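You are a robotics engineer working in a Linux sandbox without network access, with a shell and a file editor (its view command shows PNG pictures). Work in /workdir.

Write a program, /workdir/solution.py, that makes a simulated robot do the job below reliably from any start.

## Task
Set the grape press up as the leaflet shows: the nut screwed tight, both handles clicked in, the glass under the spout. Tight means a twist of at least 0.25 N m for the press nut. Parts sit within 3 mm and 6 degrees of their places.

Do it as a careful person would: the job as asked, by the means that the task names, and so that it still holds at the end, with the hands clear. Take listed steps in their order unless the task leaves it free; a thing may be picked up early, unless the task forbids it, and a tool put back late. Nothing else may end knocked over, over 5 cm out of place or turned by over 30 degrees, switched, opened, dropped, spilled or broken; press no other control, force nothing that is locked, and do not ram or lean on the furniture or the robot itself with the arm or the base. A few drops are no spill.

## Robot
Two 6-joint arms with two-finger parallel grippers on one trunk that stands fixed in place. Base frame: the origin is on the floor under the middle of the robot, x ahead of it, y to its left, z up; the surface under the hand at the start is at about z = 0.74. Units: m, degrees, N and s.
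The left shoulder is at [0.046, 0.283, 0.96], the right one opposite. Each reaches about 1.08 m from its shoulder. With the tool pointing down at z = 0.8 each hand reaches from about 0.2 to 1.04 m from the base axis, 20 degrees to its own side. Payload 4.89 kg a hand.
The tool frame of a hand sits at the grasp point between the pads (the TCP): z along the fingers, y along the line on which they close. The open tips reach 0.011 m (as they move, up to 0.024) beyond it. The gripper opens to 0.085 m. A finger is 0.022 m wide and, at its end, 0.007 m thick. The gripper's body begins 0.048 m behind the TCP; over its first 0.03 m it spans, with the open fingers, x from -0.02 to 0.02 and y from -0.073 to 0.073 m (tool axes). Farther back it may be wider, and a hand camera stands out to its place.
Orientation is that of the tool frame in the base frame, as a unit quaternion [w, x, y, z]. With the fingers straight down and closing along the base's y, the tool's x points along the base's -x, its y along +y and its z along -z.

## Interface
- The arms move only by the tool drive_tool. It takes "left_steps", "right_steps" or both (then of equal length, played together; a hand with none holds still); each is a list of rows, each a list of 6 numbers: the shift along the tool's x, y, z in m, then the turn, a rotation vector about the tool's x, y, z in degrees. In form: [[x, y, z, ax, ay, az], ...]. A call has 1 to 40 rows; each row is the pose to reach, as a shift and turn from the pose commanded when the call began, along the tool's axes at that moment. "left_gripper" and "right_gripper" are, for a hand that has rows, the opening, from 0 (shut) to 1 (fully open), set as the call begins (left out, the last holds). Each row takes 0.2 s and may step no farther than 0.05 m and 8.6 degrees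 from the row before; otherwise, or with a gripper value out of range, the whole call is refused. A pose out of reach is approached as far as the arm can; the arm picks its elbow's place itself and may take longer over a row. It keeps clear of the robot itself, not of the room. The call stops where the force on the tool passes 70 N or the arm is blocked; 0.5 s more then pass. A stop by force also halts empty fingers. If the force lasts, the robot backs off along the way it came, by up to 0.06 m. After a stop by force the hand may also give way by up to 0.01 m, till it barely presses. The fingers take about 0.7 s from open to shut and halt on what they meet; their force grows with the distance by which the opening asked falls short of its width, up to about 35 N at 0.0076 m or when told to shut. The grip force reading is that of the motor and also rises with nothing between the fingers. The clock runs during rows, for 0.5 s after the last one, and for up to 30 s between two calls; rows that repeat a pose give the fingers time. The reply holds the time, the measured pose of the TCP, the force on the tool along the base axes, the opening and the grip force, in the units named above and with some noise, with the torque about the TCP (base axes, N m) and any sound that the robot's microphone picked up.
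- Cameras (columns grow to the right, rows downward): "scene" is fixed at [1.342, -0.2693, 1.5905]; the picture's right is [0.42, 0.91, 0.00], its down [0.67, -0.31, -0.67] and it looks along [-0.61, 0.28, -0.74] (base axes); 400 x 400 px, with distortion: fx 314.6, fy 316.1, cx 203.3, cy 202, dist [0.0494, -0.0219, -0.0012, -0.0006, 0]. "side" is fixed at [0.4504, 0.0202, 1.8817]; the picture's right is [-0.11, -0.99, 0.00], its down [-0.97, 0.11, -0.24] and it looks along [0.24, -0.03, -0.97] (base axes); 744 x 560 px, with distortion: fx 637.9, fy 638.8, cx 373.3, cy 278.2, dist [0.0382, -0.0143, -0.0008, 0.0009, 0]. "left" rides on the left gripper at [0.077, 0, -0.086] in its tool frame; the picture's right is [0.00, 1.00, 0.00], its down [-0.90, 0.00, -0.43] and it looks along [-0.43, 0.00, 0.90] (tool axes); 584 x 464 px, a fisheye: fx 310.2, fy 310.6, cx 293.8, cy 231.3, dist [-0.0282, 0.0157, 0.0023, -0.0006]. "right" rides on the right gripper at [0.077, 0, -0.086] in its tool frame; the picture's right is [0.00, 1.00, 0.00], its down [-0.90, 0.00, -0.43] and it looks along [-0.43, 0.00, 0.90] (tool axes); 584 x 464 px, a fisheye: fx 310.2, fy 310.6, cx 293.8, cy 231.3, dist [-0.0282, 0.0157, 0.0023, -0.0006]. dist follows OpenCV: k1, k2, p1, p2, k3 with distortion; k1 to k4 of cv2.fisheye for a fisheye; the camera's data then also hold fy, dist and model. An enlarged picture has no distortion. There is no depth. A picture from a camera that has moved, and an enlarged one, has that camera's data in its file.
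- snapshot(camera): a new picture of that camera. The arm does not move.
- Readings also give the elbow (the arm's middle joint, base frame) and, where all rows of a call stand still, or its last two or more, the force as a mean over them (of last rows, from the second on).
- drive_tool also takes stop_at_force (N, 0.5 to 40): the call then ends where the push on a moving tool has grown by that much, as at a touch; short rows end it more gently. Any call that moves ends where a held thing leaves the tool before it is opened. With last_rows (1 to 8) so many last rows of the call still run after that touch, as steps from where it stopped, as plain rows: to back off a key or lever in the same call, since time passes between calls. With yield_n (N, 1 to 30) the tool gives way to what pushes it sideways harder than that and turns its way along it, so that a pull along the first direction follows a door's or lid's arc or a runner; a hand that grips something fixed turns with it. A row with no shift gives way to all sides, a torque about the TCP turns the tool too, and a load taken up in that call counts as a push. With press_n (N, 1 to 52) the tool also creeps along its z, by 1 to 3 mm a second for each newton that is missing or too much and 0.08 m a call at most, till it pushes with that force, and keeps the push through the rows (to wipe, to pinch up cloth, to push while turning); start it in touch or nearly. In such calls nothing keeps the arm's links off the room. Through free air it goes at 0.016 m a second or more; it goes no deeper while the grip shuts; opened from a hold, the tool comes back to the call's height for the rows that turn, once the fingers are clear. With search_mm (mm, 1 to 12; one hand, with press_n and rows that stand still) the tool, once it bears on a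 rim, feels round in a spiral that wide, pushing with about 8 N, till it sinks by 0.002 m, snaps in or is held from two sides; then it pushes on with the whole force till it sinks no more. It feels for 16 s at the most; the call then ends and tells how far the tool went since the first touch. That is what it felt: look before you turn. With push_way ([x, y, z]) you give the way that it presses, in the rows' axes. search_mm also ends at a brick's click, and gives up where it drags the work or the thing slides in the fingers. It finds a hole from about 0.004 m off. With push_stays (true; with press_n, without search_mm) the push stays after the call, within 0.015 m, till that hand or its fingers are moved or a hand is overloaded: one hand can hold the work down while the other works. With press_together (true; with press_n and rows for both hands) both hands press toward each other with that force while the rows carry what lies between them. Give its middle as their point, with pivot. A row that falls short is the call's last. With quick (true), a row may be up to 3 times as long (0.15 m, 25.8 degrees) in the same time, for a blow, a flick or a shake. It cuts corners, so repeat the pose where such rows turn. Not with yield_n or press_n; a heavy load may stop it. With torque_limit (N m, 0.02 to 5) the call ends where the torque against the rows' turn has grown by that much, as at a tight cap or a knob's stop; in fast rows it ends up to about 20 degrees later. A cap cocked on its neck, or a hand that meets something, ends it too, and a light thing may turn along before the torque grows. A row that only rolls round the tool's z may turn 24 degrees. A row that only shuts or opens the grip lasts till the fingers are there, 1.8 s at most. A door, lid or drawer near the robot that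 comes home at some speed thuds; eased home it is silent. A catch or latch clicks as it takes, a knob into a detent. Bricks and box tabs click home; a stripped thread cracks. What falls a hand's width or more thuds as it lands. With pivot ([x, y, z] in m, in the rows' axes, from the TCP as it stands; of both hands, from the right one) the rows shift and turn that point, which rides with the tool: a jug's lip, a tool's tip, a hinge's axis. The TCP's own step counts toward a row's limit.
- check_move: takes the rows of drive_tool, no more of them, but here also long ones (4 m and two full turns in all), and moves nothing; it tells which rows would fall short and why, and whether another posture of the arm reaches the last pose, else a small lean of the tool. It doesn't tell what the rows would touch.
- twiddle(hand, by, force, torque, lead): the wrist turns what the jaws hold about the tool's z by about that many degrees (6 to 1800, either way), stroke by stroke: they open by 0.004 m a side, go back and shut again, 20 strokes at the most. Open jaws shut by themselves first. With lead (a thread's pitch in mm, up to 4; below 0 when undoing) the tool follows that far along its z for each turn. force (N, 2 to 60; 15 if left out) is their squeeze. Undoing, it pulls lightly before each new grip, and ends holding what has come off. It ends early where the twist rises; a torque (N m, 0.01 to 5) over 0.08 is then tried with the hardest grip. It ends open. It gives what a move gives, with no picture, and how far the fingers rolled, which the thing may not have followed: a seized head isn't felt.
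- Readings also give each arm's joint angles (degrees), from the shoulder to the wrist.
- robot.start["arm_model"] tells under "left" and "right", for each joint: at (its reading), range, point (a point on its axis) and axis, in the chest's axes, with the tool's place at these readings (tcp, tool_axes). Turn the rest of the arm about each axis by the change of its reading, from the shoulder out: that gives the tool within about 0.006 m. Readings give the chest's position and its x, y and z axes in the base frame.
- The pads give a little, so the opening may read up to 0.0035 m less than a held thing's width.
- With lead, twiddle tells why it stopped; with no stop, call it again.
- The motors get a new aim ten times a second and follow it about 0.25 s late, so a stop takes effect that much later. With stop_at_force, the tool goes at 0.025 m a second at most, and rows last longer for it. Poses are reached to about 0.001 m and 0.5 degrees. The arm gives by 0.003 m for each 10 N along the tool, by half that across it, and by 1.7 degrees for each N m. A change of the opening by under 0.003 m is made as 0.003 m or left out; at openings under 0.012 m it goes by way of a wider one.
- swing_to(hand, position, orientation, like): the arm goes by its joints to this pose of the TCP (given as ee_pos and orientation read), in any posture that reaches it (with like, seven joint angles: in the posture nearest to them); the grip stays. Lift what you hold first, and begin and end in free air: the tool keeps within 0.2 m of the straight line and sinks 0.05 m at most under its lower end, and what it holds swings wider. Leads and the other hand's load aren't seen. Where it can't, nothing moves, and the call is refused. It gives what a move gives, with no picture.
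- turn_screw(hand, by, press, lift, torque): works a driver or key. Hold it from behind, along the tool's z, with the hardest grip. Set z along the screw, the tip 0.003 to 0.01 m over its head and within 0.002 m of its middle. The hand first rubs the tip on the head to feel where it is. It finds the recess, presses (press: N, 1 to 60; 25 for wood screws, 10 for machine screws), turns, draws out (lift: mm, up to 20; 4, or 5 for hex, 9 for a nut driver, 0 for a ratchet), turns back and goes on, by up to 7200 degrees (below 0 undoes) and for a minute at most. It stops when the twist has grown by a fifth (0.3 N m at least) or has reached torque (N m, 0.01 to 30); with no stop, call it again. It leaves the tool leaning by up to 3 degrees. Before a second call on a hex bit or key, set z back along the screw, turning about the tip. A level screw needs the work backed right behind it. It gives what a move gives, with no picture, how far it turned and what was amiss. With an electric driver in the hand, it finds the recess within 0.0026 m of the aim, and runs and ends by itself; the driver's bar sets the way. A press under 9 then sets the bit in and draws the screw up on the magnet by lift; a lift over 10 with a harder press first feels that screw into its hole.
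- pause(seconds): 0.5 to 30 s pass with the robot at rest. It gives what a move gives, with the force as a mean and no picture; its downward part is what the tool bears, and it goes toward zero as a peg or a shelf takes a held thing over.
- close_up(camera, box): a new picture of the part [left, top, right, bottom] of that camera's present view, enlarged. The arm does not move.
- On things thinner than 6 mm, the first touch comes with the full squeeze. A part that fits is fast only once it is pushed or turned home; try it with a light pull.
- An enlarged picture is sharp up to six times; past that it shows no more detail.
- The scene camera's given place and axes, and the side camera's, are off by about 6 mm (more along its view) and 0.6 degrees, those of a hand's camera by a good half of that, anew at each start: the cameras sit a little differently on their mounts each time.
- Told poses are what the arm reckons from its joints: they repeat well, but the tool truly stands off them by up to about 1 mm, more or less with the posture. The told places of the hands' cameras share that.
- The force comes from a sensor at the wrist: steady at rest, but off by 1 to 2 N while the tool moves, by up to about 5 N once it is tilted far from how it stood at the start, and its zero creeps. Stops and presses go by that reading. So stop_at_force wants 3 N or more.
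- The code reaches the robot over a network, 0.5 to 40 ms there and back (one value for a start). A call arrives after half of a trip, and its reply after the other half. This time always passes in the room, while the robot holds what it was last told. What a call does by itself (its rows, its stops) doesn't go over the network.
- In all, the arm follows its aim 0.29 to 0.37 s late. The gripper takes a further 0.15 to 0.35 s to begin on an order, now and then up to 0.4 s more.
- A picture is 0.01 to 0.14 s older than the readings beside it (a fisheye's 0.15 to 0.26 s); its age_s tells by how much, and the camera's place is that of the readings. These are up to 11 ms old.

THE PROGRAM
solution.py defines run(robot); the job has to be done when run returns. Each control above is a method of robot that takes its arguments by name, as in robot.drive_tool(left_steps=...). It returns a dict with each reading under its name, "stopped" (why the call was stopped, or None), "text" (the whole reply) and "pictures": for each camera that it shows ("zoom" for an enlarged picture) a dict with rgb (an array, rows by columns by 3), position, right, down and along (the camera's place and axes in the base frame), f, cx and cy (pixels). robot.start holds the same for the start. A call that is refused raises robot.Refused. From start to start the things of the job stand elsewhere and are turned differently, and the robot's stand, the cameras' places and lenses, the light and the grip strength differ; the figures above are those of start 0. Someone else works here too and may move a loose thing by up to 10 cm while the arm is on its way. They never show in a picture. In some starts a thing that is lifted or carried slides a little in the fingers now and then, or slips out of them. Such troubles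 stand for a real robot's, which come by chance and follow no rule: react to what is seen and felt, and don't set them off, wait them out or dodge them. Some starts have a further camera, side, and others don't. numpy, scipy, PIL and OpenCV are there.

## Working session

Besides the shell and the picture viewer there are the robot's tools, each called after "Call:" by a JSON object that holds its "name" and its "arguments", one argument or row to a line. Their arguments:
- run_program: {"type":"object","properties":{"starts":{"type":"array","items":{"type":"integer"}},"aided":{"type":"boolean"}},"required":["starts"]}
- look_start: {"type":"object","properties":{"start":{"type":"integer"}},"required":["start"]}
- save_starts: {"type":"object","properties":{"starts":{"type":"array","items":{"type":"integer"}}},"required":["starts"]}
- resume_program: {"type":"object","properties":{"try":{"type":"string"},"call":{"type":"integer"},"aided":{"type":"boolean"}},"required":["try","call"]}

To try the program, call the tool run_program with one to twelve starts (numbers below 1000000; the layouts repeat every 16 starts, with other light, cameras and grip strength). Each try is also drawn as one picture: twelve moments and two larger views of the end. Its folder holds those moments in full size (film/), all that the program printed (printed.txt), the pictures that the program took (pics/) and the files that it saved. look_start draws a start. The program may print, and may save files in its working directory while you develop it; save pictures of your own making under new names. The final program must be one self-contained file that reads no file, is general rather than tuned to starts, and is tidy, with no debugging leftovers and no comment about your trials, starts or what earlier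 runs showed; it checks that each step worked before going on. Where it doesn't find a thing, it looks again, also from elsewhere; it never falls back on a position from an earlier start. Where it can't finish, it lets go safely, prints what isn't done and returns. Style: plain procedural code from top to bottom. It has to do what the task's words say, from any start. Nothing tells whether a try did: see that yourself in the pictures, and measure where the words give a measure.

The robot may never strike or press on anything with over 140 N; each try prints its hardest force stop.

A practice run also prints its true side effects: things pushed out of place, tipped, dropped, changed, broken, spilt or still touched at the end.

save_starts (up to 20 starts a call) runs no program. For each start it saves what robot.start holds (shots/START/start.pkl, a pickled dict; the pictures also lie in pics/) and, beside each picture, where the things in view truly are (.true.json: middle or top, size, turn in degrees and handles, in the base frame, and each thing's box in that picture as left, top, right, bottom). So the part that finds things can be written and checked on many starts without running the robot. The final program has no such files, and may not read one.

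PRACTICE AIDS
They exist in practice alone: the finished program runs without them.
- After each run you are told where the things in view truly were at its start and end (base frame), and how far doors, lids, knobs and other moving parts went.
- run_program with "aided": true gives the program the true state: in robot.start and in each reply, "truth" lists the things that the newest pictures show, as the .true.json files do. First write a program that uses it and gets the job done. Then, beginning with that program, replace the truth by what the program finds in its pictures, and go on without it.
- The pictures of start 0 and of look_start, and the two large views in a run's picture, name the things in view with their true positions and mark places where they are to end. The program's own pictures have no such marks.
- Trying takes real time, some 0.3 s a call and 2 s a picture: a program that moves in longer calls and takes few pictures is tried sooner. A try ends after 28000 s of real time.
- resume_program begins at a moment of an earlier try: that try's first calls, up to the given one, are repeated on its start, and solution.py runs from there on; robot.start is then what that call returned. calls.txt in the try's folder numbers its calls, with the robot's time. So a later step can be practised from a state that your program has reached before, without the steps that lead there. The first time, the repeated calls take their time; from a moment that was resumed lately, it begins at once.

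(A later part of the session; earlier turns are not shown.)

```bash
cd /workdir && cat src/10_head.py src/20_mesh.py src/30_parts.py src/35_kinds.py
```

```text
"""Set up the grape press as its leaflet shows.

Every part is known as a small mesh. Its pose is found by matching the mesh's edges with enlarged
pictures of the hand cameras, which are first calibrated on the press itself. Lengths are in metres,
except in the part drawings, which are in millimetres. A pose is a 4 x 4 matrix.
"""
from collections import Counter
from functools import cache, partial
from itertools import islice, product

import cv2
import numpy as np
from scipy.spatial.transform import Rotation

MM = 0.001
X, Y, UP = np.eye(3)


class Record:
    """A bundle of named values."""

    def __init__(self, **values):
        vars(self).update(values)


def changed(record, **values):
    return Record(**{**vars(record), **values})


# ---------------------------------------------------------------- poses

def turn(vector):
    """The rotation matrix of a rotation vector in degrees."""
    return Rotation.from_rotvec(np.array(vector, float), degrees=True).as_matrix()


def turn_vector(matrix):
    return Rotation.from_matrix(matrix).as_rotvec(degrees=True)


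def frame(place=(0, 0, 0), axes=None):
    pose = np.eye(4)
    pose[:3, 3] = place
    if axes is not None:
        pose[:3, :3] = axes
    return pose


def shift(x=0.0, y=0.0, z=0.0):
    return frame((x, y, z))


def spin(x=0.0, y=0.0, z=0.0):
    return frame(axes=turn((x, y, z)))


def raised(pose, height):
    return shift(z=height) @ pose


def inverse(pose):
    return frame(-pose[:3, :3].T @ pose[:3, 3], pose[:3, :3].T)


def apply(pose, points):
    return np.asarray(points) @ pose[:3, :3].T + pose[:3, 3]


def unit(vector):
    return vector / np.maximum(np.linalg.norm(vector, axis=-1, keepdims=True), 1e-12)


def angle_between(a, b):
    return float(np.degrees(np.arccos(np.clip(unit(a) @ unit(b), -1, 1))))


def heading(vector):
    return float(np.degrees(np.arctan2(vector[1], vector[0])))


def swing(a, b):
    """The smallest rotation that takes direction a to direction b."""
    return turn(unit(np.cross(a, b)) * angle_between(a, b))


def nudged(pose, step):
    """The pose shifted by step[:3] and turned about its own origin by step[3:] (radians)."""
    return frame(pose[:3, 3] + step[:3], turn(np.degrees(step[3:])) @ pose[:3, :3])


def difference(pose, start):
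    """The step that nudges start into pose."""
    return np.r_[pose[:3, 3] - start[:3, 3], np.radians(turn_vector(pose[:3, :3] @ start[:3, :3].T))]


# ---------------------------------------------------------------- meshes

def make_bulk(corners, pose, bore=None):
    """The box round these corners; with a bore, the upright ring round them."""
    low, high = corners.min(0), corners.max(0)
    return Record(pose=pose @ frame((low + high) / 2), half=(high - low) / 2, bore=bore)


def prism(outline, low, high, pose=np.eye(4)):
    """A counter-clockwise outline drawn out along z."""
    n = len(outline)
    corners = np.array([(x, y, z) for z in (low, high) for x, y in outline]) * MM
    faces = [list(range(n))[::-1], list(range(n, 2 * n))]
    faces += [[i, (i + 1) % n, (i + 1) % n + n, i + n] for i in range(n)]
    return apply(pose, corners), faces, make_bulk(corners, pose)


def cuboid(x0, x1, y0, y1, z0, z1, pose=np.eye(4)):
    (x0, x1), (y0, y1) = sorted((x0, x1)), sorted((y0, y1))
    return prism([(x0, y0), (x1, y0), (x1, y1), (x0, y1)], z0, z1, pose)


def strut(start, end, width, depth, pose=np.eye(4)):
    """A bar between two points (y, z), width wide along x."""
    along = np.r_[0, np.subtract(end, start)]
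    axes = frame(np.r_[0, start] * MM, spin(x=np.degrees(np.arctan2(-along[1], along[2])))[:3, :3])
    return cuboid(-width / 2, width / 2, -depth / 2, depth / 2, 0, np.linalg.norm(along), pose @ axes)


def lathe(profile, x=0.0, y=0.0, sides=24):
    """A counter-clockwise loop of (radius, height) turned about an upright axis."""
    angles = np.arange(sides) * 2 * np.pi / sides
    corners = np.array([(x + r * np.cos(a), y + r * np.sin(a), z) for r, z in profile for a in angles]) * MM
    faces = []
    for i in range(len(profile)):
        j = (i + 1) % len(profile)
        if profile[i][0] or profile[j][0]:
            faces += [[i * sides + k, i * sides + (k + 1) % sides, j * sides + (k + 1) % sides, j * sides + k]
                      for k in range(sides)]
    return corners, faces, make_bulk(corners, np.eye(4), min(r for r, _ in profile) * MM)


def tube(inner, outer, low, high, x=0.0, y=0.0, sides=24):
    return lathe([(inner, low), (outer, low), (outer, high), (inner, high)], x, y, sides)


def skin_points(ends, triangles, area):
    """Points a few millimetres apart along the edges and over the faces."""
    spacing = max(4 * MM, np.sqrt(area.sum() / 6000))
    lines = [np.linspace(a, b, int(np.linalg.norm(b - a) / spacing) + 2) for a, b in ends]
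    chance = np.random.default_rng(0)
    which = chance.choice(len(area), int(area.sum() / spacing ** 2), p=area / area.sum())
    faces = (chance.dirichlet((1, 1, 1), len(which))[:, :, None] * triangles[which]).sum(1)
    points = np.concatenate(lines + [faces])
    return points[np.unique(np.round(points / spacing * 1.5), axis=0, return_index=True)[1]]


def mesh(*solids, clear=False):
    """The edges (with the normals of their two faces), triangles, skin and bulks of some solids."""
    ends, normals, triangles = [], [], []
    for corners, faces, _ in solids:
        beside = {}
        for face in faces:
            loop = corners[face]
            after = np.roll(loop, -1, 0)
            normal = unit(np.cross(loop, after).sum(0))
            for a, b in zip(face, face[1:] + face[:1]):
                beside.setdefault((min(a, b), max(a, b)), []).append(normal)
            if len(face) == 4:
                triangles += [loop[[0, 1, 2]], loop[[0, 2, 3]]]
            else:
                triangles += [np.array([loop.mean(0), a, b]) for a, b in zip(loop, after)]
        for pair, both in beside.items():
            if len(both) == 2:
                ends.append(corners[list(pair)])
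                normals.append(both)
    ends, normals, triangles = np.array(ends), np.array(normals), np.array(triangles)
    area = np.linalg.norm(np.cross(triangles[:, 1] - triangles[:, 0], triangles[:, 2] - triangles[:, 0]), axis=1) / 2
    crease = (normals[:, 0] * normals[:, 1]).sum(1) < 0.6
    corners = np.unique(ends.reshape(-1, 3), axis=0)
    middle = (corners.min(0) + corners.max(0)) / 2
    return Record(ends=ends, normals=normals, crease=crease, triangles=triangles[area > 1e-9], clear=clear,
                  corners=corners, middle=middle, radius=np.linalg.norm(corners - middle, axis=1).max(),
                  skin=np.concatenate([corners, skin_points(ends[crease], triangles, area)]),
                  bulks=[bulk for _, _, bulk in solids])


def joined(things):
    """One mesh, for matching only, of several things at their poses."""
    return Record(ends=np.concatenate([apply(thing.pose, thing.model.ends) for thing in things]),
                  normals=np.concatenate([thing.model.normals @ thing.pose[:3, :3].T for thing in things]),
                  triangles=np.concatenate([apply(thing.pose, thing.model.triangles) for thing in things]),
                  crease=np.concatenate([thing.model.crease for thing in things]), clear=False)


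def centre_of(thing):
    return apply(thing.pose, thing.model.middle)


def depth_outside(bulk, points):
    """The distance from a bulk of points given in its frame; below zero inside it."""
    beyond = np.abs(points) - bulk.half
    if bulk.bore is not None:
        radius = np.hypot(points[:, 0], points[:, 1])
        beyond[:, 0] = np.maximum(radius - bulk.half[0], bulk.bore - radius if bulk.bore else -1)
        beyond[:, 1] = -1
    outside = np.maximum(beyond, 0)
    return np.sqrt(np.einsum("ij,ij->i", outside, outside)) + np.minimum(np.maximum.reduce(beyond.T), 0)


def clearance(points, things, limit):
    """How near the points come to the things, told up to limit."""
    low, high = points.min(0) - limit, points.max(0) + limit
    for thing in things:
        centre = apply(thing.pose, thing.model.middle)
        if np.linalg.norm(centre - np.clip(centre, low, high)) > thing.model.radius:
            continue
        local = apply(inverse(thing.pose), points)
        local = local[((local > thing.model.corners.min(0) - limit) & (local < thing.model.corners.max(0) + limit)).all(1)]
        for bulk in thing.model.bulks if len(local) else ():
            limit = min(limit, depth_outside(bulk, apply(inverse(bulk.pose), local)).min())
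    return limit


# ---------------------------------------------------------------- drawings

TABLE_HEIGHT = 0.74
BOARD_HEIGHT = 0.012
ALONG_Y = frame(axes=[[1, 0, 0], [0, 0, -1], [0, 1, 0]])
ALONG_X = frame(axes=[[0, 0, 1], [1, 0, 0], [0, 1, 0]])
BOTH = (1, -1)

BASE = cuboid(-100, 170, -95, 95, 0, 14)
TRAY = lathe([(0, 75.5), (86.9, 75.5), (86.9, 92), (82.8, 92), (82.8, 78.3), (0, 78.3)], sides=48)
SPOUT = prism([(-17.8, 74.6), (17.8, 74.6), (17.8, 92), (15.1, 92), (15.1, 78.3), (-15.1, 78.3), (-15.1, 92),
               (-17.8, 92)], 86, 111.7, ALONG_X)
POSTS = [cuboid(x, x + 3.8, 10.7 * side, 17.8 * side, 78, 96) for x in (86.6, 94.6) for side in BOTH]
RIBS = [cuboid(48 * side, 58 * side, -2.9, 2.9, 120, 145.8) for side in BOTH]
SPINDLE = lathe([(0, 120), (5.95, 120), (5.95, 221), (4.3, 225.7), (0, 225.7)], sides=16)
LEGS = [tube(0, 13, 14, 76, 77 * np.cos(a), 77 * np.sin(a), sides=12) for a in np.radians((-60, 60, 180))]
GRAPES = tube(0, 59, 78, 120)
BASKET = tube(58, 66, 78, 146, sides=48)
STAVES = [cuboid(58.1, 65.7, -6.4, 6.4, 78, 145.8, spin(z=15 * k)) for k in range(24)]
HOOPS = [tube(65.9, 66.5, low, low + 11.5, sides=48) for low in (88.3, 124.4)]

TABLE = mesh(cuboid(-2000, 2000, -2000, 2000, -200, 0))
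PRESS = mesh(BASE, TRAY, SPOUT, SPINDLE, GRAPES, BASKET, *RIBS, *POSTS, *LEGS)
FINE_PRESS = mesh(TRAY, SPOUT, SPINDLE, GRAPES, *RIBS, *POSTS, *STAVES, *HOOPS)
BOARD = mesh(cuboid(-145, 145, -130, 130, 0, 12))
SLANT = shift(z=3 * MM) @ spin(y=28)
LEAFLET = changed(mesh(cuboid(0, 4, -210, 210, 0, 300, SLANT)), bulks=mesh(cuboid(-6, 70, -215, 215, 0, 305, SLANT)).bulks)
LEAFLET_TOP = mesh(cuboid(0, 4, -210, 210, 38, 300, SLANT))
PRESS_TOP = mesh(TRAY, BASKET)
UNDER_TRAY = mesh(tube(0, 45, 14, 34))
UNDERFRAME = mesh(TRAY, SPOUT, *LEGS)
STAND = mesh(tube(4.7, 13, 0, 16))
HOLDER = mesh(*[cuboid(2.2 * side, 10.2 * side, -18, 18, 0, 12) for side in BOTH])

GRATE = mesh(cuboid(-1.3, 1.3, -13.9, 13.9, 0.1, 20), cuboid(-1.9, 1.9, -8.4, 8.4, 20, 37.9))
HALF_BOARD = mesh(prism([(56.2 * np.cos(a), 56.2 * np.sin(a)) for a in np.linspace(0.076, np.pi - 0.076, 17)]
                        + [(-9, 4.3), (-4.9, 8.2), (4.9, 8.2), (9, 4.3)], 0, 12),
                  cuboid(-39.4, 39.4, 18.3, 35.2, 12, 27.9))
NOTCHED_END = [(16.35, -8.85), (16.35, -3.05), (37.15, -3.05), (37.15, -8.85), (47.85, -8.85), (47.85, 8.85)]
BLOCK = mesh(prism(NOTCHED_END + [(-x, z) for x, z in NOTCHED_END[::-1]], -8.85, 8.85, ALONG_Y))
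PLATE = mesh(tube(7, 40, 0, 6, sides=32), tube(7, 16, 6, 20))
NUT = mesh(lathe([(6.6, 2.2), (8, 0), (15.1, 0), (15.1, 24), (6.6, 24)]),
           *[cuboid(14.5 * side, 40 * side, -4.9, 4.9, 7, 19) for side in BOTH],
           *[lathe([(4.5, 4), (9.5, 4), (9.5, 22), (6, 22), (4.5, 19.2)], 48 * side) for side in BOTH])
HANDLE = mesh(lathe([(0, -28), (2.8, -28), (4, -25.3), (4, -14), (8, -14), (8, -10), (6.6, -5.7), (9.5, 4), (9.5, 20),
                     (5, 26), (0, 26)]))
GLASS = mesh(lathe([(0, 0), (23, 0), (27, 52), (25, 52), (21, 5), (0, 5)], sides=32), clear=True)


def tip_reach(opening):
    """How far the finger tips stand beyond the TCP at this opening."""
    return np.sqrt(0.0575 ** 2 - (opening / 2 - 0.0057) ** 2) - 0.033


@cache
def gripper(opening):
    """The hand with its camera in the tool's frame, for an opening in whole millimetres."""
    gap, tip = opening / 2, tip_reach(opening * MM) / MM
    fingers = []
    for side in (np.eye(4), spin(z=180)):
        fingers += [cuboid(-11, 11, gap, gap + 7.5, tip - 37.5, tip, side),
                    cuboid(-8, 8, gap + 7, gap + 13, tip - 40, tip - 6, side),
                    cuboid(-14, 14, gap + 2, gap + 32, tip - 52, tip - 38, side),
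                    strut((gap + 25, tip - 46), (58, -78), 28, 20, side),
                    strut((gap + 7.5, tip - 42), (13, -80), 39, 12, side)]
    hand = mesh(*fingers, cuboid(-19.5, 19.5, -42, 42, -100, -48), tube(0, 38, -200, -98, sides=12),
                cuboid(-55, -30, -18, 18, -122, -82), cuboid(64, 101, -17, 17, -116, -78), cuboid(30, 80, -8, 8, -128, -100))
    hand.screens = mesh(*fingers).triangles
    return hand
# ---------------------------------------------------------------- kinds of things

def make_grips(point, closing, approach, width, bites, pitches, slides=(0,), cost=0):
    """Ways to hold a part round a point (mm). The fingers' foremost corners go a bite beyond that point,
    are pitched about the closing direction, and may slide along the part."""
    grips = []
    along = np.cross(closing, approach)
    for bite, pitch, slide, side in product(bites, pitches, slides, BOTH):
        way, slope = turn(closing * pitch) @ approach, np.radians(max(abs(pitch), 0.01))
        chord = (min(bite / np.tan(slope), 22 / np.cos(slope) - bite * np.tan(slope)) - bite * np.tan(slope)) / 2
        tips = (point + (slide + np.sign(pitch) * (11 * np.cos(slope) - chord)) * along
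                + (bite - 11 * np.sin(slope)) * approach)
        axes = np.array([np.cross(side * closing, way), side * closing, way]).T
        grips.append(Record(pose=frame(tips * MM - way * tip_reach(width * MM), axes), width=width * MM, shallow=bite < 3,
                            cost=cost + abs(pitch) / 25 + abs(slide) / 16 + (max(bites) - bite) / 8))
    return grips


def rolled_over(height, x=0, y=0):
    """A turn about a level axis at this height (mm)."""
    return shift(z=height * MM) @ spin(x, y) @ shift(z=-height * MM)


def make_kind(name, model, count=1, rests=((0, 0, 0, 360),), leans=(), twins=(), least=0.5, ways=1, grips=()):
    """A sort of thing. A rest is a usual way of lying: turns about x and y, and the range of headings to try;
    tumbles are all the others. Twins are turns after which it looks much the same; in so many ways about its z
    it is the same. It counts as seen where at least that share of its edges is borne out."""
    tumbles = [(tilt * np.cos(way), tilt * np.sin(way), 0, 360) for tilt in np.arange(0, 181, 20)
               for way in np.linspace(0, 2 * np.pi / ways, int(17 * np.sin(np.radians(tilt)) / ways) + 1, endpoint=False)]
    return Record(name=name, model=model, count=count, rests=rests, tumbles=tumbles, leans=leans, twins=twins,
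                  least=least, grips=grips, alike=[spin(z=360 * k / ways) for k in range(ways)])


ROUND = (0, 0, 0, 1)
OBLONG = (0, 0, 0, 180)
LYING = (0, 90, 0, 360)
PRESS_KIND = make_kind("press", PRESS, least=0.3)
LEAFLET_KIND = make_kind("leaflet", LEAFLET, 1, [(0, 0, -30, 30)], least=0.4)
BOARD_KIND = make_kind("parts board", BOARD, 2, [OBLONG], least=0.25)
STAND_KIND = make_kind("stand", STAND, 2, [ROUND])
HOLDER_KIND = make_kind("grate's holder", HOLDER, 1, [OBLONG], least=0.45)
GRATE_KIND = make_kind(
    "grate", GRATE, 1, [LYING], (10,), least=0.42, ways=2,
    grips=make_grips((0, 0, 31), Y, -UP, 18, (7,), (0, 10, 20, 30))
    + make_grips((2, 0, 32), Y, -X, 18, (2.8,), (0, -30, -45), cost=2)
    + make_grips((1.3, 0, 8), Y, -X, 28, (1.6,), (0, 30, 45), cost=3))
HALF_KIND = make_kind(
    "half round board", HALF_BOARD, 2, [(0, 0, 0, 360), (0, 180, 0, 360)], (10, 20), [rolled_over(6, y=180)],
    grips=make_grips((0, 26.75, 22), Y, -UP, 18, (4, 7), (0, 15, -15, 25, -25, 35, -35), (0, 10, -10, 20, -20))
    + make_grips((0, 26.75, 22), Y, -UP, 18, (7,), (50, -50), (0, 15, -15, 30, -30))
    + make_grips((0, 30.3, 4), Y, UP, 52, (6,), (0, 25, -25, 45, -45), cost=2)
    + make_grips((0, 48, 6), UP, -Y, 12, (6,), (0, 35, -35), (0, 18, -18), cost=3)
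    + make_grips((0, 10, 6), UP, Y, 12, (5,), (0, 35, -35), (30, -30), cost=2)
    + [grip for side in BOTH for grip in make_grips((49 * side, 12, 6), UP, -side * X, 12, (6, 12), (0, 35, -35), cost=3)])
BLOCK_KIND = make_kind(
    "notched block", BLOCK, 4, [OBLONG], (10,), [spin(x=90 * k) for k in (1, 2, 3)], least=0.45, ways=2,
    grips=make_grips((0, 0, 4), Y, -UP, 18, (4, 9), (0, 15, 25, 35, 45), (0, -10, -20, -30))
    + make_grips((0, 0, 9), Y, -UP, 18, (4.5, 12), (0, 25, -25), (0, -40), cost=2)
    + make_grips((0, 9, 0), UP, -Y, 18, (4.5, 12), (0, 30, -30), (0, 41, -41), cost=2)
    + make_grips((0, 0, -9), Y, UP, 18, (4.5, 12), (0, 30, -30), (0, 41), cost=2))
PLATE_KIND = make_kind(
    "thrust plate", PLATE, 1, [ROUND, (180, 0, 0, 1)], (9, 17), [rolled_over(3, x=180)], least=0.45, ways=18,
    grips=make_grips((0, 0, 14), Y, -UP, 32, (5,), (0, 15, 30))
    + make_grips((0, 0, 3), Y, UP, 80, (6,), (0, 25, 45), cost=2)
    + make_grips((32, 0, 3), UP, -X, 6, (6,), (0,), cost=3))
NUT_KIND = make_kind(
    "nut", NUT, 1, [OBLONG, (90, 0, 0, 360)], (12, 25), [rolled_over(13, x=180)], ways=2,
    grips=make_grips((0, 0, 14), Y, -UP, 30.4, (8,), (0, 12, 24))
    + make_grips((0, 0, 18), Y, -UP, 30.4, (4,), (0, 24), cost=1)
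    + make_grips((0, 0, 5), Y, UP, 30.4, (4,), (0, 24, 40), cost=2)
    + make_grips((48, 0, 12), Y, UP, 19, (6,), (0, 30, -30), cost=3)
    + make_grips((48, 0, 14), Y, -UP, 19, (10,), (0, 30, -30), cost=6)
    + [grip for side in BOTH for grip in make_grips((48, 0, 13), UP, side * Y, 18, (6,), (0, 30, -30), cost=3)])
HANDLE_KIND = make_kind(
    "handle", HANDLE, 2, [LYING], (18,), [spin(x=180)], least=0.42, ways=24,
    grips=make_grips((0, 0, 12), Y, -X, 19, (6.5,), (-30, -45, -60), cost=-1)
    + make_grips((0, 0, 12), Y, -UP, 19, (8,), (0, 20))
    + make_grips((0, 0, 12), Y, -X, 19, (6.5,), (0, 20), cost=2)
    + make_grips((0, 0, -1), UP, -X, 54, (6,), (0,), (0, 7, -7), cost=3)
    + make_grips((0, 0, -12), Y, -X, 16, (5,), (0, 30), (0, -7), cost=4))
GLASS_KIND = make_kind(
    "glass", GLASS, 1, [ROUND, (0, 86, 0, 360)], (12, 25), [rolled_over(26, x=180)], least=0.38, ways=18,
    grips=make_grips((0, 0, 44), Y, -UP, 53, (14,), (0, 8, 15, 30, 45))
    + make_grips((0, 0, 44), Y, -UP, 53, (7,), (4, 11), cost=2)
    + make_grips((0, 0, 38), Y, -X, 52, (8,), (0, -30, -45), cost=2)
    + make_grips((0, 0, 8), Y, UP, 48, (10,), (0, 25, 45), cost=2))
PART_KINDS = (GRATE_KIND, HALF_KIND, BLOCK_KIND, PLATE_KIND, NUT_KIND, HANDLE_KIND, GLASS_KIND)
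SEARCH_ORDER = (HALF_KIND, PLATE_KIND, NUT_KIND, STAND_KIND, HOLDER_KIND, BLOCK_KIND, HANDLE_KIND, GLASS_KIND, GRATE_KIND)
```

```bash
cd /workdir && cat src/40_fit.py src/45_search.py
```

```text
# ---------------------------------------------------------------- matching meshes with pictures

def camera_pose(picture):
    axes = np.array([picture["right"], picture["down"], picture["along"]]).T
    return frame(picture["position"], Rotation.from_matrix(axes).as_matrix())


def make_view(picture):
    """An enlarged picture with its camera and its sharp colour gradients."""
    rgb = picture["rgb"].astype(np.float32)
    sharp = cv2.GaussianBlur(rgb, (0, 0), 0.9) - cv2.GaussianBlur(rgb, (0, 0), 3.5)
    dx, dy = cv2.Sobel(sharp, cv2.CV_32F, 1, 0, scale=16), cv2.Sobel(sharp, cv2.CV_32F, 0, 1, scale=16)
    grain = float(np.percentile(np.sqrt((dx ** 2 + dy ** 2).sum(2))[::3, ::3], 35))
    return Record(size=np.array(rgb.shape[1::-1]), dx=dx.round().astype(np.int16), dy=dy.round().astype(np.int16),
                  floor=45 + 1.6 * grain, camera=camera_pose(picture), f=picture["f"],
                  centre=np.array([picture["cx"], picture["cy"]]), screens=np.zeros((0, 3, 3)))


def project(view, points):
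    local = apply(inverse(view.camera), points)
    return local[..., :2] / np.maximum(local[..., 2:], 1e-3) * view.f + view.centre


def rays(view, pixels):
    flat = (np.asarray(pixels, float) - view.centre) / view.f
    return np.concatenate([flat, np.ones(flat.shape[:-1] + (1,))], -1) @ view.camera[:3, :3].T


def on_level(view, pixels, height):
    """Where the rays through these pixels meet a level plane."""
    way, eye = rays(view, pixels), view.camera[:3, 3]
    return eye + way * (height - eye[2]) / np.minimum(way[..., 2:], -1e-3)


def in_picture(view, pixels, margin=3):
    return ((pixels > margin) & (pixels < view.size - 1 - margin)).all(-1)


def hidden(eye, points, triangles, slack=0.7 * MM):
    """Which points lie behind one of the triangles, seen from the eye."""
    triangles = triangles - eye
    a, b, c = triangles[:, 0], triangles[:, 1], triangles[:, 2]
    volume = (a * np.cross(b, c)).sum(1)
    front = volume < -1e-12
    if not front.any() or not len(points):
        return np.zeros(len(points), bool)
    way = (points - eye).astype(np.float32)
    u, v, w = (way @ (np.cross(p[front], q[front]) / volume[front, None]).T.astype(np.float32)
               for p, q in ((b, c), (c, a), (a, b)))
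    limit = 1 + slack / np.linalg.norm(way, axis=1, keepdims=True)
    return ((np.minimum(np.minimum(u, v), w) >= 0) & (u + v + w > limit)).any(1)


def edge_points(view, model, pose, count):
    """Evenly spread points on the model's visible edges, and their directions, in the model's frame."""
    eye = apply(inverse(pose), view.camera[:3, 3])
    sight = unit(eye - model.ends.mean(1))
    facing = (model.normals * sight[:, None]).sum(2) > 0
    shown = (facing[:, 0] != facing[:, 1]) | (model.crease & (facing[:, 0] | model.clear))
    ends = model.ends[shown]
    pixels = project(view, apply(pose, ends))
    framed = ((pixels.max(1) > 0) & (pixels.min(1) < view.size)).all(1)
    lengths = np.minimum(np.linalg.norm(pixels[:, 1] - pixels[:, 0], axis=1), 1000) * framed + 1e-6
    total = np.cumsum(lengths)
    count = int(min(count, total[-1] / 2.5)) + 1
    marks = (np.arange(count) + 0.5) * total[-1] / count
    which = np.searchsorted(total, marks)
    along = ends[which, 1] - ends[which, 0]
    points = ends[which, 1] - along * ((total[which] - marks) / lengths[which])[:, None]
    keep = in_picture(view, project(view, apply(pose, points)))
    if not model.clear:
        keep[keep] = ~hidden(eye, points[keep], model.triangles)
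    keep[keep] = ~hidden(view.camera[:3, 3], apply(pose, points[keep]), view.screens)
    return points[keep], unit(along[keep])


def edge_search(view, pose, points, directions, reach):
    """The picture's edges across each point: their offsets in pixels and strengths from 0 to 1."""
    pixels = project(view, apply(pose, points))
    tangent = unit(project(view, apply(pose, points + directions * 1e-4)) - pixels)
    normal = tangent[:, ::-1] * (1, -1)
    steps = np.arange(-reach - 1, reach + 2)
    line = pixels[:, None] + steps[None, :, None] * normal[:, None]
    dx = dy = 0
    for slide in (-2.2, 0, 2.2):
        at = (line + slide * tangent[:, None]).astype(np.float32)
        dx = dx + cv2.remap(view.dx, at, None, cv2.INTER_LINEAR) / np.float32(3)
        dy = dy + cv2.remap(view.dy, at, None, cv2.INTER_LINEAR) / np.float32(3)
    nx, ny = normal.T.astype(np.float32)[:, :, None, None]
    across = np.sqrt(((dx * nx + dy * ny) ** 2).sum(2))
    askew = np.sqrt(((dx * ny - dy * nx) ** 2).sum(2))
    before, middle, after = across[:, :-2], across[:, 1:-1], across[:, 2:]
    around = cv2.dilate(across, np.ones((1, 9), np.uint8))[:, 1:-1]
    peak = (middle >= before) & (middle > after) & (middle > 0.25 * around)
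    offsets = steps[1:-1] + np.clip(0.5 * (before - after) / np.minimum(before + after - 2 * middle, -1e-6), -0.5, 0.5)
    clean = np.maximum(middle - 1.5 * askew[:, 1:-1], 0)
    strength = peak * clean ** 2 / (clean ** 2 + view.floor ** 2) * np.sqrt(middle / (around + 1e-6))
    return pixels, normal, offsets, strength


def edge_pull(view, pose, points, found, blur):
    """How far, how surely and by what motion each point is drawn to the edges found near it."""
    pixels, normal, offsets, strength = found
    world = apply(pose, points)
    gap = offsets - ((project(view, world) - pixels) * normal).sum(1)[:, None]
    share = strength * np.exp(-0.5 * (gap / blur) ** 2)
    total = share.sum(1)
    local = apply(inverse(view.camera), world)
    slope = np.c_[normal, -(normal * local[:, :2]).sum(1) / local[:, 2]] * view.f / local[:, 2:]
    push = slope @ view.camera[:3, :3].T
    by_pose = np.c_[push, np.cross(world - pose[:3, 3], push)]
    by_camera = -np.c_[slope, np.cross(local, slope)]
    return (share * gap).sum(1) / (total + 1e-9), total / (total + 0.25), np.c_[by_pose, by_camera]


def blur_stages(views, pose, reach):
    """Ever smaller blurs (in pixels), beginning with one that bridges an error of reach."""
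    scale = sum(view.f / np.linalg.norm(view.camera[:3, 3] - pose[:3, 3]) for view in views) / max(len(views), 1)
    first = max(reach * scale * 0.6, 1.5)
    return np.geomspace(first, 1.0, int(np.ceil(np.log(first) / np.log(1.9))) + 1)


def fit_pose(views, model, start, reach, spread=(20, 20, 20, 30, 30, 30), count=260, calibrate=False):
    """The pose near start at which the model's edges lie on those of the views.

    spread tells how far start may be off along and about the frame's axes, in mm and degrees.
    With calibrate, the views' camera is moved on its mount as well.
    """
    spread = np.r_[spread, (8, 8, 8, 1, 1, 1) if calibrate else np.full(6, 1e-4)]
    stiffness = 1 / (spread * np.tile([MM] * 3 + [np.radians(1)] * 3, 2)) ** 2
    pose = start
    for blur in blur_stages(views, start, reach):
        seen = []
        for view in views:
            points, directions = edge_points(view, model, pose, count)
            if len(points) > 5:
                seen.append((view, points, edge_search(view, pose, points, directions, int(2.5 * blur) + 3)))
        for _ in range(6):
            matrix, side = np.diag(stiffness), -stiffness * np.r_[difference(pose, start), np.zeros(6)]
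            for view, points, found in seen:
                gap, weight, slopes = edge_pull(view, pose, points, found, blur)
                weighted = slopes.T * weight * 40 / (260 * blur ** 2)
                matrix, side = matrix + weighted @ slopes, side + weighted @ gap
            step = 1.3 * np.linalg.solve(matrix, side)
            pose = nudged(pose, step[:6])
            for view in views if calibrate else ():
                view.camera = view.camera @ nudged(np.eye(4), step[6:])
    return pose


def edge_marks(views, model, pose, count, slack):
    """For points on the model's visible edges: how well the views bear them out (0 to 1), and their directions."""
    marks, lines = np.zeros(0), np.zeros((0, 3))
    for view in views:
        points, directions = edge_points(view, model, pose, count)
        if len(points) > 5:
            _, _, offsets, strength = edge_search(view, pose, points, directions, 5)
            marks = np.r_[marks, (strength * np.exp(-0.5 * (offsets / slack) ** 2)).max(1)]
            lines = np.r_[lines, directions]
    return marks, lines


def evidence(views, model, pose):
    """The length of the edges that the views bear out, less some for those that they don't."""
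    return (edge_marks(views, model, pose, 3000, 1.6)[0] - 0.3).sum()


def support(views, model, pose, count=300, slack=1.3):
    """The share of the model's visible edges that the views bear out, for the direction in which it is least."""
    marks, lines = edge_marks(views, model, pose, count, slack)
    across = np.eye(3) - lines[:, :, None] * lines[:, None]
    borne = np.tensordot(marks, across, 1) + 3 * np.eye(3) * marks.sum() / (len(marks) + 1)
    weakest = np.linalg.eigvals(np.linalg.solve(across.sum(0) + 3 * np.eye(3), borne)).real.min()
    return float(weakest * min(len(marks) / 60, 1))
# ---------------------------------------------------------------- searching pictures for things

BINS = 8
LEVEL = 0.005


def thin_edges(view, mask):
    """The pixels on a picture's edges, the edges' directions there and their strengths from 0 to 1."""
    dx, dy = view.dx.astype(np.float32), view.dy.astype(np.float32)
    xx, xy, yy = (cv2.GaussianBlur((a * b).sum(2), (0, 0), 1.0) for a, b in ((dx, dx), (dx, dy), (dy, dy)))
    size = np.hypot(xx - yy, 2 * xy) ** 0.5
    angle = 0.5 * np.arctan2(2 * xy, xx - yy)
    normal = np.dstack([np.cos(angle), np.sin(angle)])
    pixels = np.indices(size.shape, np.float32)[::-1].transpose(1, 2, 0)
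    beside = np.maximum(*(cv2.remap(size, pixels + side * normal, None, cv2.INTER_LINEAR) for side in BOTH))
    around = cv2.dilate(size, np.ones((9, 9), np.uint8))
    keep = (mask > 0) & (size >= beside) & (size > 0.6 * view.floor) & (size > 0.3 * around)
    return pixels[keep], normal[keep][:, ::-1] * (1, -1), size[keep] ** 2 / (size[keep] ** 2 + (1.5 * view.floor) ** 2)


def on_long_line(pixels, tangents, length):
    """Which of these edge pixels line up with more than so many others."""
    long = np.zeros(len(pixels), bool)
    for angle in np.radians(np.arange(0, 180, 0.4)):
        normal = np.array([np.cos(angle), np.sin(angle)])
        along = np.flatnonzero(np.abs(tangents @ normal) < 0.15)
        lane = (pixels[along] @ normal + 1000).astype(int)
        counts = np.convolve(np.bincount(lane, minlength=1), (1, 1, 1), "same")
        long[along[counts[lane] > length]] = True
    return long


def open_ground(view, covers):
    """A mask of the pixels that neither the fingers nor these sets of triangles cover."""
    mask = np.zeros(view.size[::-1], np.uint8)
    mask[4:-4, 4:-4] = 1
    for triangles in [view.screens, *covers]:
        ahead = (apply(inverse(view.camera), triangles)[..., 2] > 0.02).all(1)
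        for corners in project(view, triangles[ahead]).astype(np.int32):
            cv2.fillConvexPoly(mask, corners, 0)
    return cv2.erode(mask, np.ones((7, 7), np.uint8))


def level_edges(view, mask, floor, longest):
    """A view's edge pixels with their strengths and the bins of their directions, taken as level.
    Straight edges over the longest length hardly count."""
    pixels, tangents, strength = thin_edges(view, mask)
    if longest:
        strength[on_long_line(pixels, tangents, longest * view.f / (view.camera[2, 3] - floor))] *= 0.3
    way = on_level(view, pixels + tangents, floor) - on_level(view, pixels, floor)
    return pixels, strength, np.arctan2(way[:, 1], way[:, 0]) * BINS / np.pi


def edge_volume(views, low, high, cell, covers=(), longest=None):
    """How well the views agree on a level edge, by height, direction and place within a box."""
    shape = np.ceil((high - low)[:2] / cell).astype(int)
    heights = np.arange(low[2], high[2] + LEVEL, LEVEL)
    places = np.indices(shape).transpose(1, 2, 0) * cell + low[:2]
    masks = [open_ground(view, covers) for view in views]
    edges = [level_edges(view, mask, low[2], longest) for view, mask in zip(views, masks)]
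    volume = Record(marks=np.zeros((len(heights), BINS, *shape), np.uint16), low=low, cell=cell)
    for level, height in enumerate(heights):
        total, seen = np.zeros((BINS, *shape), np.float32), np.zeros(shape, np.float32)
        for view, mask, (pixels, strength, bins) in zip(views, masks, edges):
            cells = np.round((on_level(view, pixels, height) - low)[:, :2] / cell).astype(int)
            inside = ((cells >= 0) & (cells < shape)).all(1)
            marks = np.zeros((BINS, *shape), np.float32)
            for near in (np.floor(bins), np.floor(bins) + 1):
                share = strength * np.minimum(1.4 * (1 - np.abs(bins - near)), 1)
                np.maximum.at(marks, (near[inside].astype(int) % BINS, *cells[inside].T), share[inside].astype(np.float32))
            marks = np.array([np.minimum(2.2 * cv2.GaussianBlur(mark, (0, 0), 1.0), 1) for mark in marks])
            total += np.maximum(marks - 0.5 * np.roll(marks, BINS // 2, 0), 0)
            at = project(view, np.dstack([places, np.full(shape, height)])).astype(np.float32)
            seen += cv2.remap(mask, at, None, cv2.INTER_NEAREST)
        volume.marks[level] = 200 * total / (seen + 0.4)
    return volume


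def top_outline(model, axes, count):
    """Points and directions on the edges that the model, turned so, shows from above: so many that run
    lengthwise, then as many that run crosswise."""
    above = Record(camera=frame((0, 0, 3), turn((180, 0, 0))), f=8000, centre=np.array([1000, 1000]),
                   size=np.array([2000, 2000]), screens=np.zeros((0, 3, 3)))
    points, directions = edge_points(above, model, frame(axes=axes), 2000)
    runs = np.abs(directions @ axes.T)
    lengthwise = runs[:, :2].argmax(1) == np.ptp(model.corners @ axes[:2].T, axis=0).argmax()
    groups = [np.flatnonzero(group & (runs[:, 2] < 0.7)) for group in (lengthwise, ~lengthwise)]
    groups = [group if len(group) else np.arange(len(points)) for group in groups]
    chosen = np.concatenate([group[np.linspace(0, len(group) - 1, count).astype(int)] for group in groups])
    return points[chosen], directions[chosen]


def footprint(volume, model, pose, scale):
    """The outline in the volume's cells of the model at this pose, scaled about its middle."""
    corners = apply(pose, model.middle + scale * (model.corners - model.middle))
    return cv2.convexHull(np.round((corners - volume.low)[:, 1::-1] / volume.cell).astype(np.int32))


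def direction_bins(ways):
    return np.round(np.arctan2(ways[..., 1], ways[..., 0]) * BINS / np.pi).astype(int) % BINS


def resting(model, axes, spot):
    """The pose in which a model, turned so, rests with its middle over a spot."""
    return frame(spot - axes @ model.middle * (1, 1, 0) - (model.corners @ axes[2]).min() * UP, axes)


def best_matches(volume, kind, rest, floors, count):
    """The poses of a kind, lying in this rest at one of the floors' heights or leaning, that match the volume best."""
    levels, _, rows, columns = volume.marks.shape
    border = int(2 * kind.model.radius / volume.cell) + 2
    marks = np.pad(volume.marks, ((0, 0), (0, 0), (border, border + 1), (border, 0))).reshape(levels, BINS, -1)
    width = columns + border
    best, winner, poses = np.zeros(rows * width, np.uint16), np.zeros(rows * width, np.uint16), []
    lying, yaws = turn((*rest[:2], 0)), np.arange(*rest[2:], np.degrees(1.7 * volume.cell / kind.model.radius))
    leans = [(np.eye(3), floor) for floor in floors]
    leans += [(turn((0, 0, way)) @ turn((lean, 0, 0)) @ turn((0, 0, -way)), min(floors))
              for lean in kind.leans for way in range(0, 360, 45) if rest in kind.rests]
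    points, directions = top_outline(kind.model, lying, 32)
    for yaw, (lean, floor) in product(yaws, leans):
        axes = turn((0, 0, yaw)) @ lean @ lying
        pose = resting(kind.model, axes, floor * UP)
        at, way = apply(pose, points), directions @ axes.T
        offsets = (np.round(at[:, :2] / volume.cell).astype(int) + border) @ (width, 1)
        heights = np.round((at[:, 2] - volume.low[2]) / LEVEL).astype(int)
        bins = direction_bins(way)
        sums = np.zeros((2, rows * width), np.uint16)
        for k in np.flatnonzero((heights >= 0) & (heights < levels)):
            sums[k // 32] += marks[heights[k], bins[k], offsets[k]:offsets[k] + rows * width]
        score = sums[0] + np.minimum(*sums)
        winner[score > best] = len(poses)
        np.maximum(best, score, out=best)
        poses.append(pose)
    best, winner = best.reshape(rows, width)[:, :columns].copy(), winner.reshape(rows, width)
    matches = []
    for _ in range(count):
        row, column = np.unravel_index(best.argmax(), best.shape)
        matches.append(shift(*(volume.low[:2] + volume.cell * np.array([row, column]))) @ poses[winner[row, column]])
        cv2.fillConvexPoly(best, footprint(volume, kind.model, matches[-1], 0.6 if kind.model.radius < 0.1 else 0.1), 0)
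        cv2.circle(best, (int(column), int(row)), 4, 0, -1)
    return matches


def slanting_matches(view, kind, spots, covers):
    """The poses of a kind, lying on one of the spots, that match a single view from the side best."""
    pixels, tangents, strength = thin_edges(view, open_ground(view, covers))
    marks, middle, matches = np.zeros((BINS, *view.size), np.float32), spots.mean(0), []
    marks[direction_bins(tangents), pixels[:, 0].astype(int), pixels[:, 1].astype(int)] = strength
    marks = np.maximum(marks, 0.6 * np.maximum(np.roll(marks, 1, 0), np.roll(marks, -1, 0)))
    marks = np.array([cv2.GaussianBlur(cv2.dilate(mark, np.ones((5, 5))), (0, 0), 1.5) for mark in marks])
    for axes in [turn((0, 0, yaw)) @ turn((*rest[:2], 0)) for rest in kind.rests for yaw in range(*rest[2:], 8)]:
        pose = resting(kind.model, axes, middle)
        points, directions = edge_points(view, kind.model, pose, 80)
        at = apply(pose, points) + (spots - middle)[:, None]
        bins = direction_bins(project(view, at + 1e-4 * directions @ axes.T) - project(view, at))
        columns, rows = np.clip(project(view, at).round().astype(int), 0, view.size - 1).transpose(2, 0, 1)
        scores = marks[bins, columns, rows].mean(1)
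        matches.append((scores.max(), shift(*(spots[scores.argmax()] - middle)) @ pose))
    return [pose for _, pose in sorted(matches, key=lambda match: -match[0])[:8]]


def erase(volume, thing):
    """Take a thing's own edges out of the volume."""
    volume.marks *= cv2.fillConvexPoly(np.ones(volume.marks.shape[2:], np.uint8), footprint(volume, thing.model, thing.pose, 1), 0)


def views_of(views, model, pose):
    return [view for view in views if in_picture(view, project(view, apply(pose, model.middle)), -20).any()
            or model.radius > 0.1]


def best_fit(views, kind, start, reach, twins=(), level=False):
    """The thing of this kind near start, tried also after the twins' turns. With level, its height and lean stay."""
    spread = (5, 5, 0.02, 0.05, 0.05, 10) if level else (5, 5, 5, 10, 10, 10) if kind.leans else (9, 9, 1, 0.2, 0.2, 5)
    views = views_of(views, kind.model, start)
    poses = [fit_pose(views, kind.model, start @ twin, reach, spread) for twin in [np.eye(4), *twins]]
    pose = max(poses, key=lambda pose: evidence(views, kind.model, pose)) if twins else poses[0]
    return Record(kind=kind, model=kind.model, pose=pose, support=support(views, kind.model, pose))


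def sift(views, kind, matches, reach, count, others, trust):
    """Up to count things of a kind, near these matches, that the views bear out and that don't run into the others.
    Less is made of a part that no two views show whole, and of one that isn't fully trusted."""
    fits = [best_fit(views, kind, match, reach) for match in matches]
    fits += [best_fit(views, kind, raised(fit.pose, BOARD_HEIGHT), reach) for fit in fits
             if kind.grips and any(overlap(fit, other) for other in others if other.model in (BOARD, PRESS))]
    fits = [best_fit(views, kind, fit.pose, reach, kind.twins) if kind.twins else fit
            for fit in fits if fit.support > 0.6 * kind.least]
    for fit in fits:
        corners = apply(fit.pose, kind.model.corners)
        whole = sum(in_picture(view, project(view, corners)).all() for view in views)
        fit.support *= trust(fit) * ((0.6, 0.85, 1)[min(whole, 2)] if kind.grips else 1)
    found = []
    for thing in sorted(fits, key=lambda thing: -thing.support):
        if len(found) < count and thing.support > kind.least and not any(
                overlap(thing, other) for other in [*others, *found]):
            found.append(thing)
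    return found


def pick_out(views, volume, kind, floors, count, others, trust=lambda thing: 1, tumbled=False):
    """Up to count things of a kind that stand on one of the floors in this volume."""
    matches = [match for rest in [*kind.rests, *kind.tumbles * tumbled]
               for match in best_matches(volume, kind, rest, floors, 8 + 4 * count if rest in kind.rests else 2)]
    return sift(views, kind, matches, 2 * volume.cell, count, others, trust)


def overlap(thing, other):
    """Whether a good share of the thing lies within the other's box."""
    local = apply(inverse(other.pose) @ thing.pose, thing.model.skin)
    inside = np.min([depth_outside(bulk, apply(inverse(bulk.pose), local)) for bulk in other.model.bulks], 0)
    return (inside < (2 * MM if other.model is thing.model else -2 * MM)).mean() > 0.2
```

```bash
cd /workdir && cat src/50_arm.py
```

```text
# ---------------------------------------------------------------- the arms

FULLY_OPEN = 0.085
LINK_RADIUS = 0.053
LINKS_APART = 0.13


def make_arm(job, name):
    """An arm with its lengths, taken from the robot's own model of it."""
    start = job.robot.start
    model, picture = start["arm_model"][name], start["pictures"][name]
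    chest = frame(start["chest position"], np.array(start["chest axes"]).T)
    base, shoulder, _, elbow, housing, knuckle, flange = apply(chest, model["point"])
    across, tcp = chest[:3, :3] @ model["axis"][1], apply(chest, model["tcp"])
    way = unit(tcp - flange)
    wrist = tcp + way * ((knuckle - tcp) @ way)
    return Record(job=job, name=name, side=np.sign(base[1]), base=base, offset=(wrist - base) @ across,
                  crank=(shoulder - base) @ across,
                  upper=np.linalg.norm(np.cross(elbow - shoulder, across)),
                  fore=np.linalg.norm(np.cross(housing - elbow, across)),
                  link=np.linalg.norm(wrist - knuckle), length=np.linalg.norm(tcp - wrist),
                  lens=(picture["f"], np.array([picture["cx"], picture["cy"]]), np.array(picture["rgb"].shape[1::-1])),
                  mount=inverse(tool_pose(start, name)) @ camera_pose(picture), correction=np.eye(4),
                  aim=tool_pose(start, name), opening=FULLY_OPEN, held=None, grip=None, grasp=None)


def tool_pose(reply, name):
    w, x, y, z = reply[name + "_orientation"]
    return frame(reply[name + "_ee_pos"], Rotation.from_quat([x, y, z, w]).as_matrix())


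def reading(arm, what):
    return np.array(arm.job.reply[f"{arm.name}_{what}"])


def other_arm(arm):
    return next(other for other in arm.job.arms if other is not arm)


def wrist_frame(arm, place, way):
    """The wrist's place, the directions along and across the arm, and that of the wrist's middle link."""
    wrist = place - arm.length * way
    out = wrist - arm.base
    azimuth = np.arctan2(out[1], out[0]) - np.arcsin(np.clip(arm.offset / np.hypot(out[0], out[1]), -1, 1))
    ahead, across = np.array([np.cos(azimuth), np.sin(azimuth), 0]), np.array([-np.sin(azimuth), np.cos(azimuth), 0])
    return wrist, ahead, across, unit(np.cross(way, across))


def rolled(arm, place, way, roll):
    """The tool's pose for a place, a direction of the fingers and an angle of the last joint."""
    back = -turn(way * roll) @ wrist_frame(arm, place, way)[3]
    return frame(place, np.array([back, np.cross(way, back), way]).T)


def posture(arm, pose):
    """The last joint's angle, points along the links, and how easy the pose is (below 0: out of reach)."""
    way = pose[:3, 2]
    wrist, ahead, across, link = wrist_frame(arm, pose[:3, 3], way)
    knuckle = wrist - arm.link * link
    housing = knuckle - arm.offset * across
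    span = np.linalg.norm(housing - arm.base)
    line = (housing - arm.base) / span
    part = min((span ** 2 + arm.upper ** 2 - arm.fore ** 2) / (2 * span), arm.upper)
    elbow = arm.base + part * line + np.sqrt(arm.upper ** 2 - part ** 2) * np.cross(line, across)
    roll = float(np.degrees(np.arctan2(pose[:3, 1] @ link, -pose[:3, 0] @ link)))
    ease = min((arm.upper + arm.fore - 0.012 - span) / 0.06, (170 - abs(roll)) / 20,
               (65 - abs(angle_between(way, across) - 90)) / 25, (wrist[0] - 0.27) / 0.06, (span - 0.2) / 0.06, 1)
    chain = np.array([arm.base + arm.crank * across, elbow + arm.crank * across, elbow, housing, knuckle, wrist,
                      wrist + 0.06 * way])
    return Record(roll=roll, ease=ease, links=np.linspace(chain[:-1], chain[1:], 6).reshape(-1, 3))


def hand_at(opening):
    return gripper(round(min(opening, FULLY_OPEN) / MM))


def hand_of(arm):
    return Record(model=hand_at(arm.opening), pose=arm.aim)


def obstacles(arm, *ignored):
    """All that is known to stand about, with the other hand."""
    known = [thing for thing in arm.job.things if thing.pose is not None and thing not in (arm.held, *ignored)]
    return known + [hand_of(other_arm(arm))]


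def link_room(stance, other):
    return np.linalg.norm(stance.links[:, None] - other.links, axis=2).min() - LINKS_APART


def stance_room(stance, pose, skin, things, limit):
    """The free room between the things and an arm with these points on its tool, up to limit."""
    limit = min(limit, clearance(stance.links, things, limit + LINK_RADIUS) - LINK_RADIUS)
    return clearance(apply(pose, skin), things, limit) if limit > 0 else limit


def room(arm, pose, skin, things, limit):
    """The free room round the arm, also toward the other one; below 0 if it can't stand so."""
    stance, other = posture(arm, pose), other_arm(arm)
    if stance.ease < 0:
        return -1.0
    return stance_room(stance, pose, skin, things, min(limit, link_room(stance, posture(other, other.aim))))


def carried_skin(arm, opening):
    """Points on the hand and on what it holds, in the tool's frame. An empty hand is to open so wide."""
    if arm.held:
        return np.concatenate([hand_at(arm.opening).skin[::3], apply(arm.grasp, arm.held.model.skin[::2])])
    return hand_at(opening).skin[::3]


def straight(start, end, step=0.04, angle=7.5):
    """Poses along the straight way from start to end."""
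    change = difference(end, start)
    count = int(max(np.linalg.norm(change[:3]) / step, np.degrees(np.linalg.norm(change[3:])) / angle)) + 1
    return [nudged(start, change * (k + 1) / count) for k in range(count)]


def sweep(arm, start, end):
    """Poses along a straight line on which the last joint turns evenly, and so stays within its range."""
    first, last = posture(arm, start).roll, posture(arm, end).roll
    lean = turn_vector(swing(start[:3, 2], end[:3, 2]))
    count = 1
    while True:
        poses = [rolled(arm, start[:3, 3] + (end - start)[:3, 3] * share, turn(lean * share) @ start[:3, 2],
                        first + (last - first) * share) for share in np.linspace(0, 1, count + 1)]
        steps = np.array([difference(b, a) for a, b in zip(poses, poses[1:])])
        excess = max(np.linalg.norm(steps[:, :3], axis=1).max() / 0.04, np.linalg.norm(steps[:, 3:], axis=1).max() / 0.135)
        if excess <= 1 or count > 150:
            return poses[1:]
        count = int(count * excess) + 1


def route(arm, goal, opening=FULLY_OPEN):
    """The lowest way to goal that stays in reach and clear of everything, or None."""
    things, skin = obstacles(arm), carried_skin(arm, opening)
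    ends = (arm.aim, goal)
    rooms = [room(arm, end, skin, things, 0.03) for end in ends]
    if rooms[1] < 0:
        return None

    def free(pose, care):
        need = care * min(0.025, *(0.7 * near - MM + 0.2 * np.linalg.norm((pose - end)[:2, 3])
                                   for near, end in zip(np.maximum(rooms, 0), ends)))
        return room(arm, pose, skin, things, need + MM) >= need

    def above(end, height, pull, plumb):
        place = end[:3, 3] + pull * unit((arm.base - end[:3, 3]) * (1, 1, 0))
        place[2] = max(place[2], height)
        return rolled(arm, place, -UP if plumb else end[:3, 2], posture(arm, end).roll)

    for care, plumb, pull in product((1, 0.4), (False, True), (0, 0.05, 0.11, 0.18)):
        for height in TABLE_HEIGHT + np.array([0, 0.13, 0.19, 0.25, 0.3, 0.35, 0.41]):
            stops = [arm.aim, above(arm.aim, height, pull, plumb), above(goal, height, pull, plumb), goal]
            legs = [sweep(arm, a, b) for a, b in zip(stops, stops[1:]) if not np.allclose(a, b, atol=1e-4)]
            poses = [pose for leg in legs for pose in leg + leg[-1:]] or [goal]
            if all(free(pose, care) for pose in poses[::-4]) and all(free(pose, care) for pose in poses):
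                return poses
    return None


def drive(arm, poses, opening=None, **options):
    """Lead the tool through the poses, in as many calls as they need; returns why it stopped, or None."""
    job = arm.job
    if opening is not None:
        options[arm.name + "_gripper"] = float(np.clip(opening / FULLY_OPEN, 0, 1))
    while poses:
        rows = []
        for pose in poses[:40]:
            step = inverse(arm.aim) @ pose
            row = np.r_[step[:3, 3], turn_vector(step[:3, :3])]
            if np.linalg.norm(row[3:]) > 170:
                break
            rows.append(row.round(6).tolist())
        job.reply = job.robot.drive_tool(**{arm.name + "_steps": rows}, **options)
        last, poses = poses[len(rows) - 1], poses[len(rows):]
        measured, stopped = tool_pose(job.reply, arm.name), job.reply["stopped"]
        error = difference(measured, last)
        astray = np.linalg.norm(error[:3]) > 2 * MM or np.linalg.norm(error[3:]) > 0.02
        arm.aim = measured if stopped or astray or "press_n" in options else nudged(last, 0.25 * error)
        arm.opening = float(np.clip(reading(arm, "grip_width"), 0, FULLY_OPEN))
        if arm.held:
            part, arm.held.pose = arm.held, measured @ arm.grasp
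            if arm.opening < 0.5 * arm.grip.width or "left the tool" in (stopped or ""):
                arm.held = None
                lose(part)
                raise RuntimeError(f"the {part.kind.name} has slipped out of the fingers")
        if stopped:
            return stopped
        if astray and poses:
            poses = straight(arm.aim, poses[0]) + poses[1:]
    return None


def glide(arm, poses, opening=None):
    """Move through free air and come to rest."""
    end = poses[-1]
    for _ in range(3):
        stopped = drive(arm, poses + [end] * 2, opening)
        if stopped:
            raise RuntimeError(f"the {arm.name} arm was stopped: {stopped}")
        if np.linalg.norm((arm.aim - end)[:3, 3]) < 1.5 * MM:
            return
        poses = straight(arm.aim, end, 0.01)
    raise RuntimeError(f"the {arm.name} arm doesn't get there")


def feel(arm, goal, force, step=0.002):
    """Move straight toward goal until something is touched; returns whether it was."""
    return drive(arm, straight(arm.aim, goal, step, 3) + [goal] * 2, stop_at_force=force) is not None


def press_down(arm, poses, force):
    """Lead the tool through the poses while it bears down with this force."""
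    drive(arm, poses, press_n=force, push_way=(-arm.aim[2, :3]).round(4).tolist())


def travel(arm, goal, opening=FULLY_OPEN):
    """Go to goal by a free way, if there is one; returns whether there was."""
    poses = route(arm, goal, opening)
    if poses:
        glide(arm, poses, None if arm.held else opening)
    return bool(poses)


def go_to(arm, goal, opening=FULLY_OPEN):
    """Go to goal, if need be by way of the arm's resting place."""
    if not (travel(arm, goal, opening) or park(arm) and travel(arm, goal, opening)):
        raise RuntimeError(f"there is no free way for the {arm.name} arm")


def park(arm):
    """Take the arm to its resting place; returns whether it is there."""
    goal = rolled(arm, np.array([0.45, 0.52 * arm.side, TABLE_HEIGHT + 0.33]), -UP, 0)
    return np.linalg.norm((goal - arm.aim)[:3, 3]) < 0.01 or travel(arm, goal)


# ---------------------------------------------------------------- the hand cameras

def look(arm, centre=None, radius=None):
    """A view enlarged on the ball round centre; without one, on all that the fingers leave free."""
    focal, middle, size = arm.lens
    pixel, half = np.array([middle[0], 0.32 * size[1]]), 0.32 * size[1]
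    if centre is not None:
        local = apply(inverse(arm.aim @ arm.mount @ arm.correction), centre)
        pixel = middle + focal * np.radians(angle_between(local, UP)) * unit(local[:2])
        half = np.clip(focal * np.arctan(radius / np.linalg.norm(local)), 50, 170)
    pixel = np.clip(pixel, half, size - 1 - half)
    box = [int(round(edge)) for edge in np.r_[pixel - half, pixel + half]]
    view = make_view(arm.job.robot.close_up(camera=arm.name, box=box)["pictures"]["zoom"])
    view.arm, view.tool = arm, frame(reading(arm, "ee_pos"), view.camera[:3, :3] @ arm.mount[:3, :3].T)
    view.camera = view.tool @ arm.mount @ arm.correction
    view.screens = apply(view.tool, hand_at(arm.opening).screens)
    return view


def vantage(arm, target, distance, azimuth, slant):
    """The tool's pose from which its camera sees target along azimuth, slant degrees from the vertical."""
    axes = turn((0, 0, azimuth)) @ turn((0, 180 + 12 - slant, 0))
    sight = axes @ turn((0, -12, 0)) @ UP
    return frame(target - distance * sight - axes @ arm.mount[:3, 3], axes)
```

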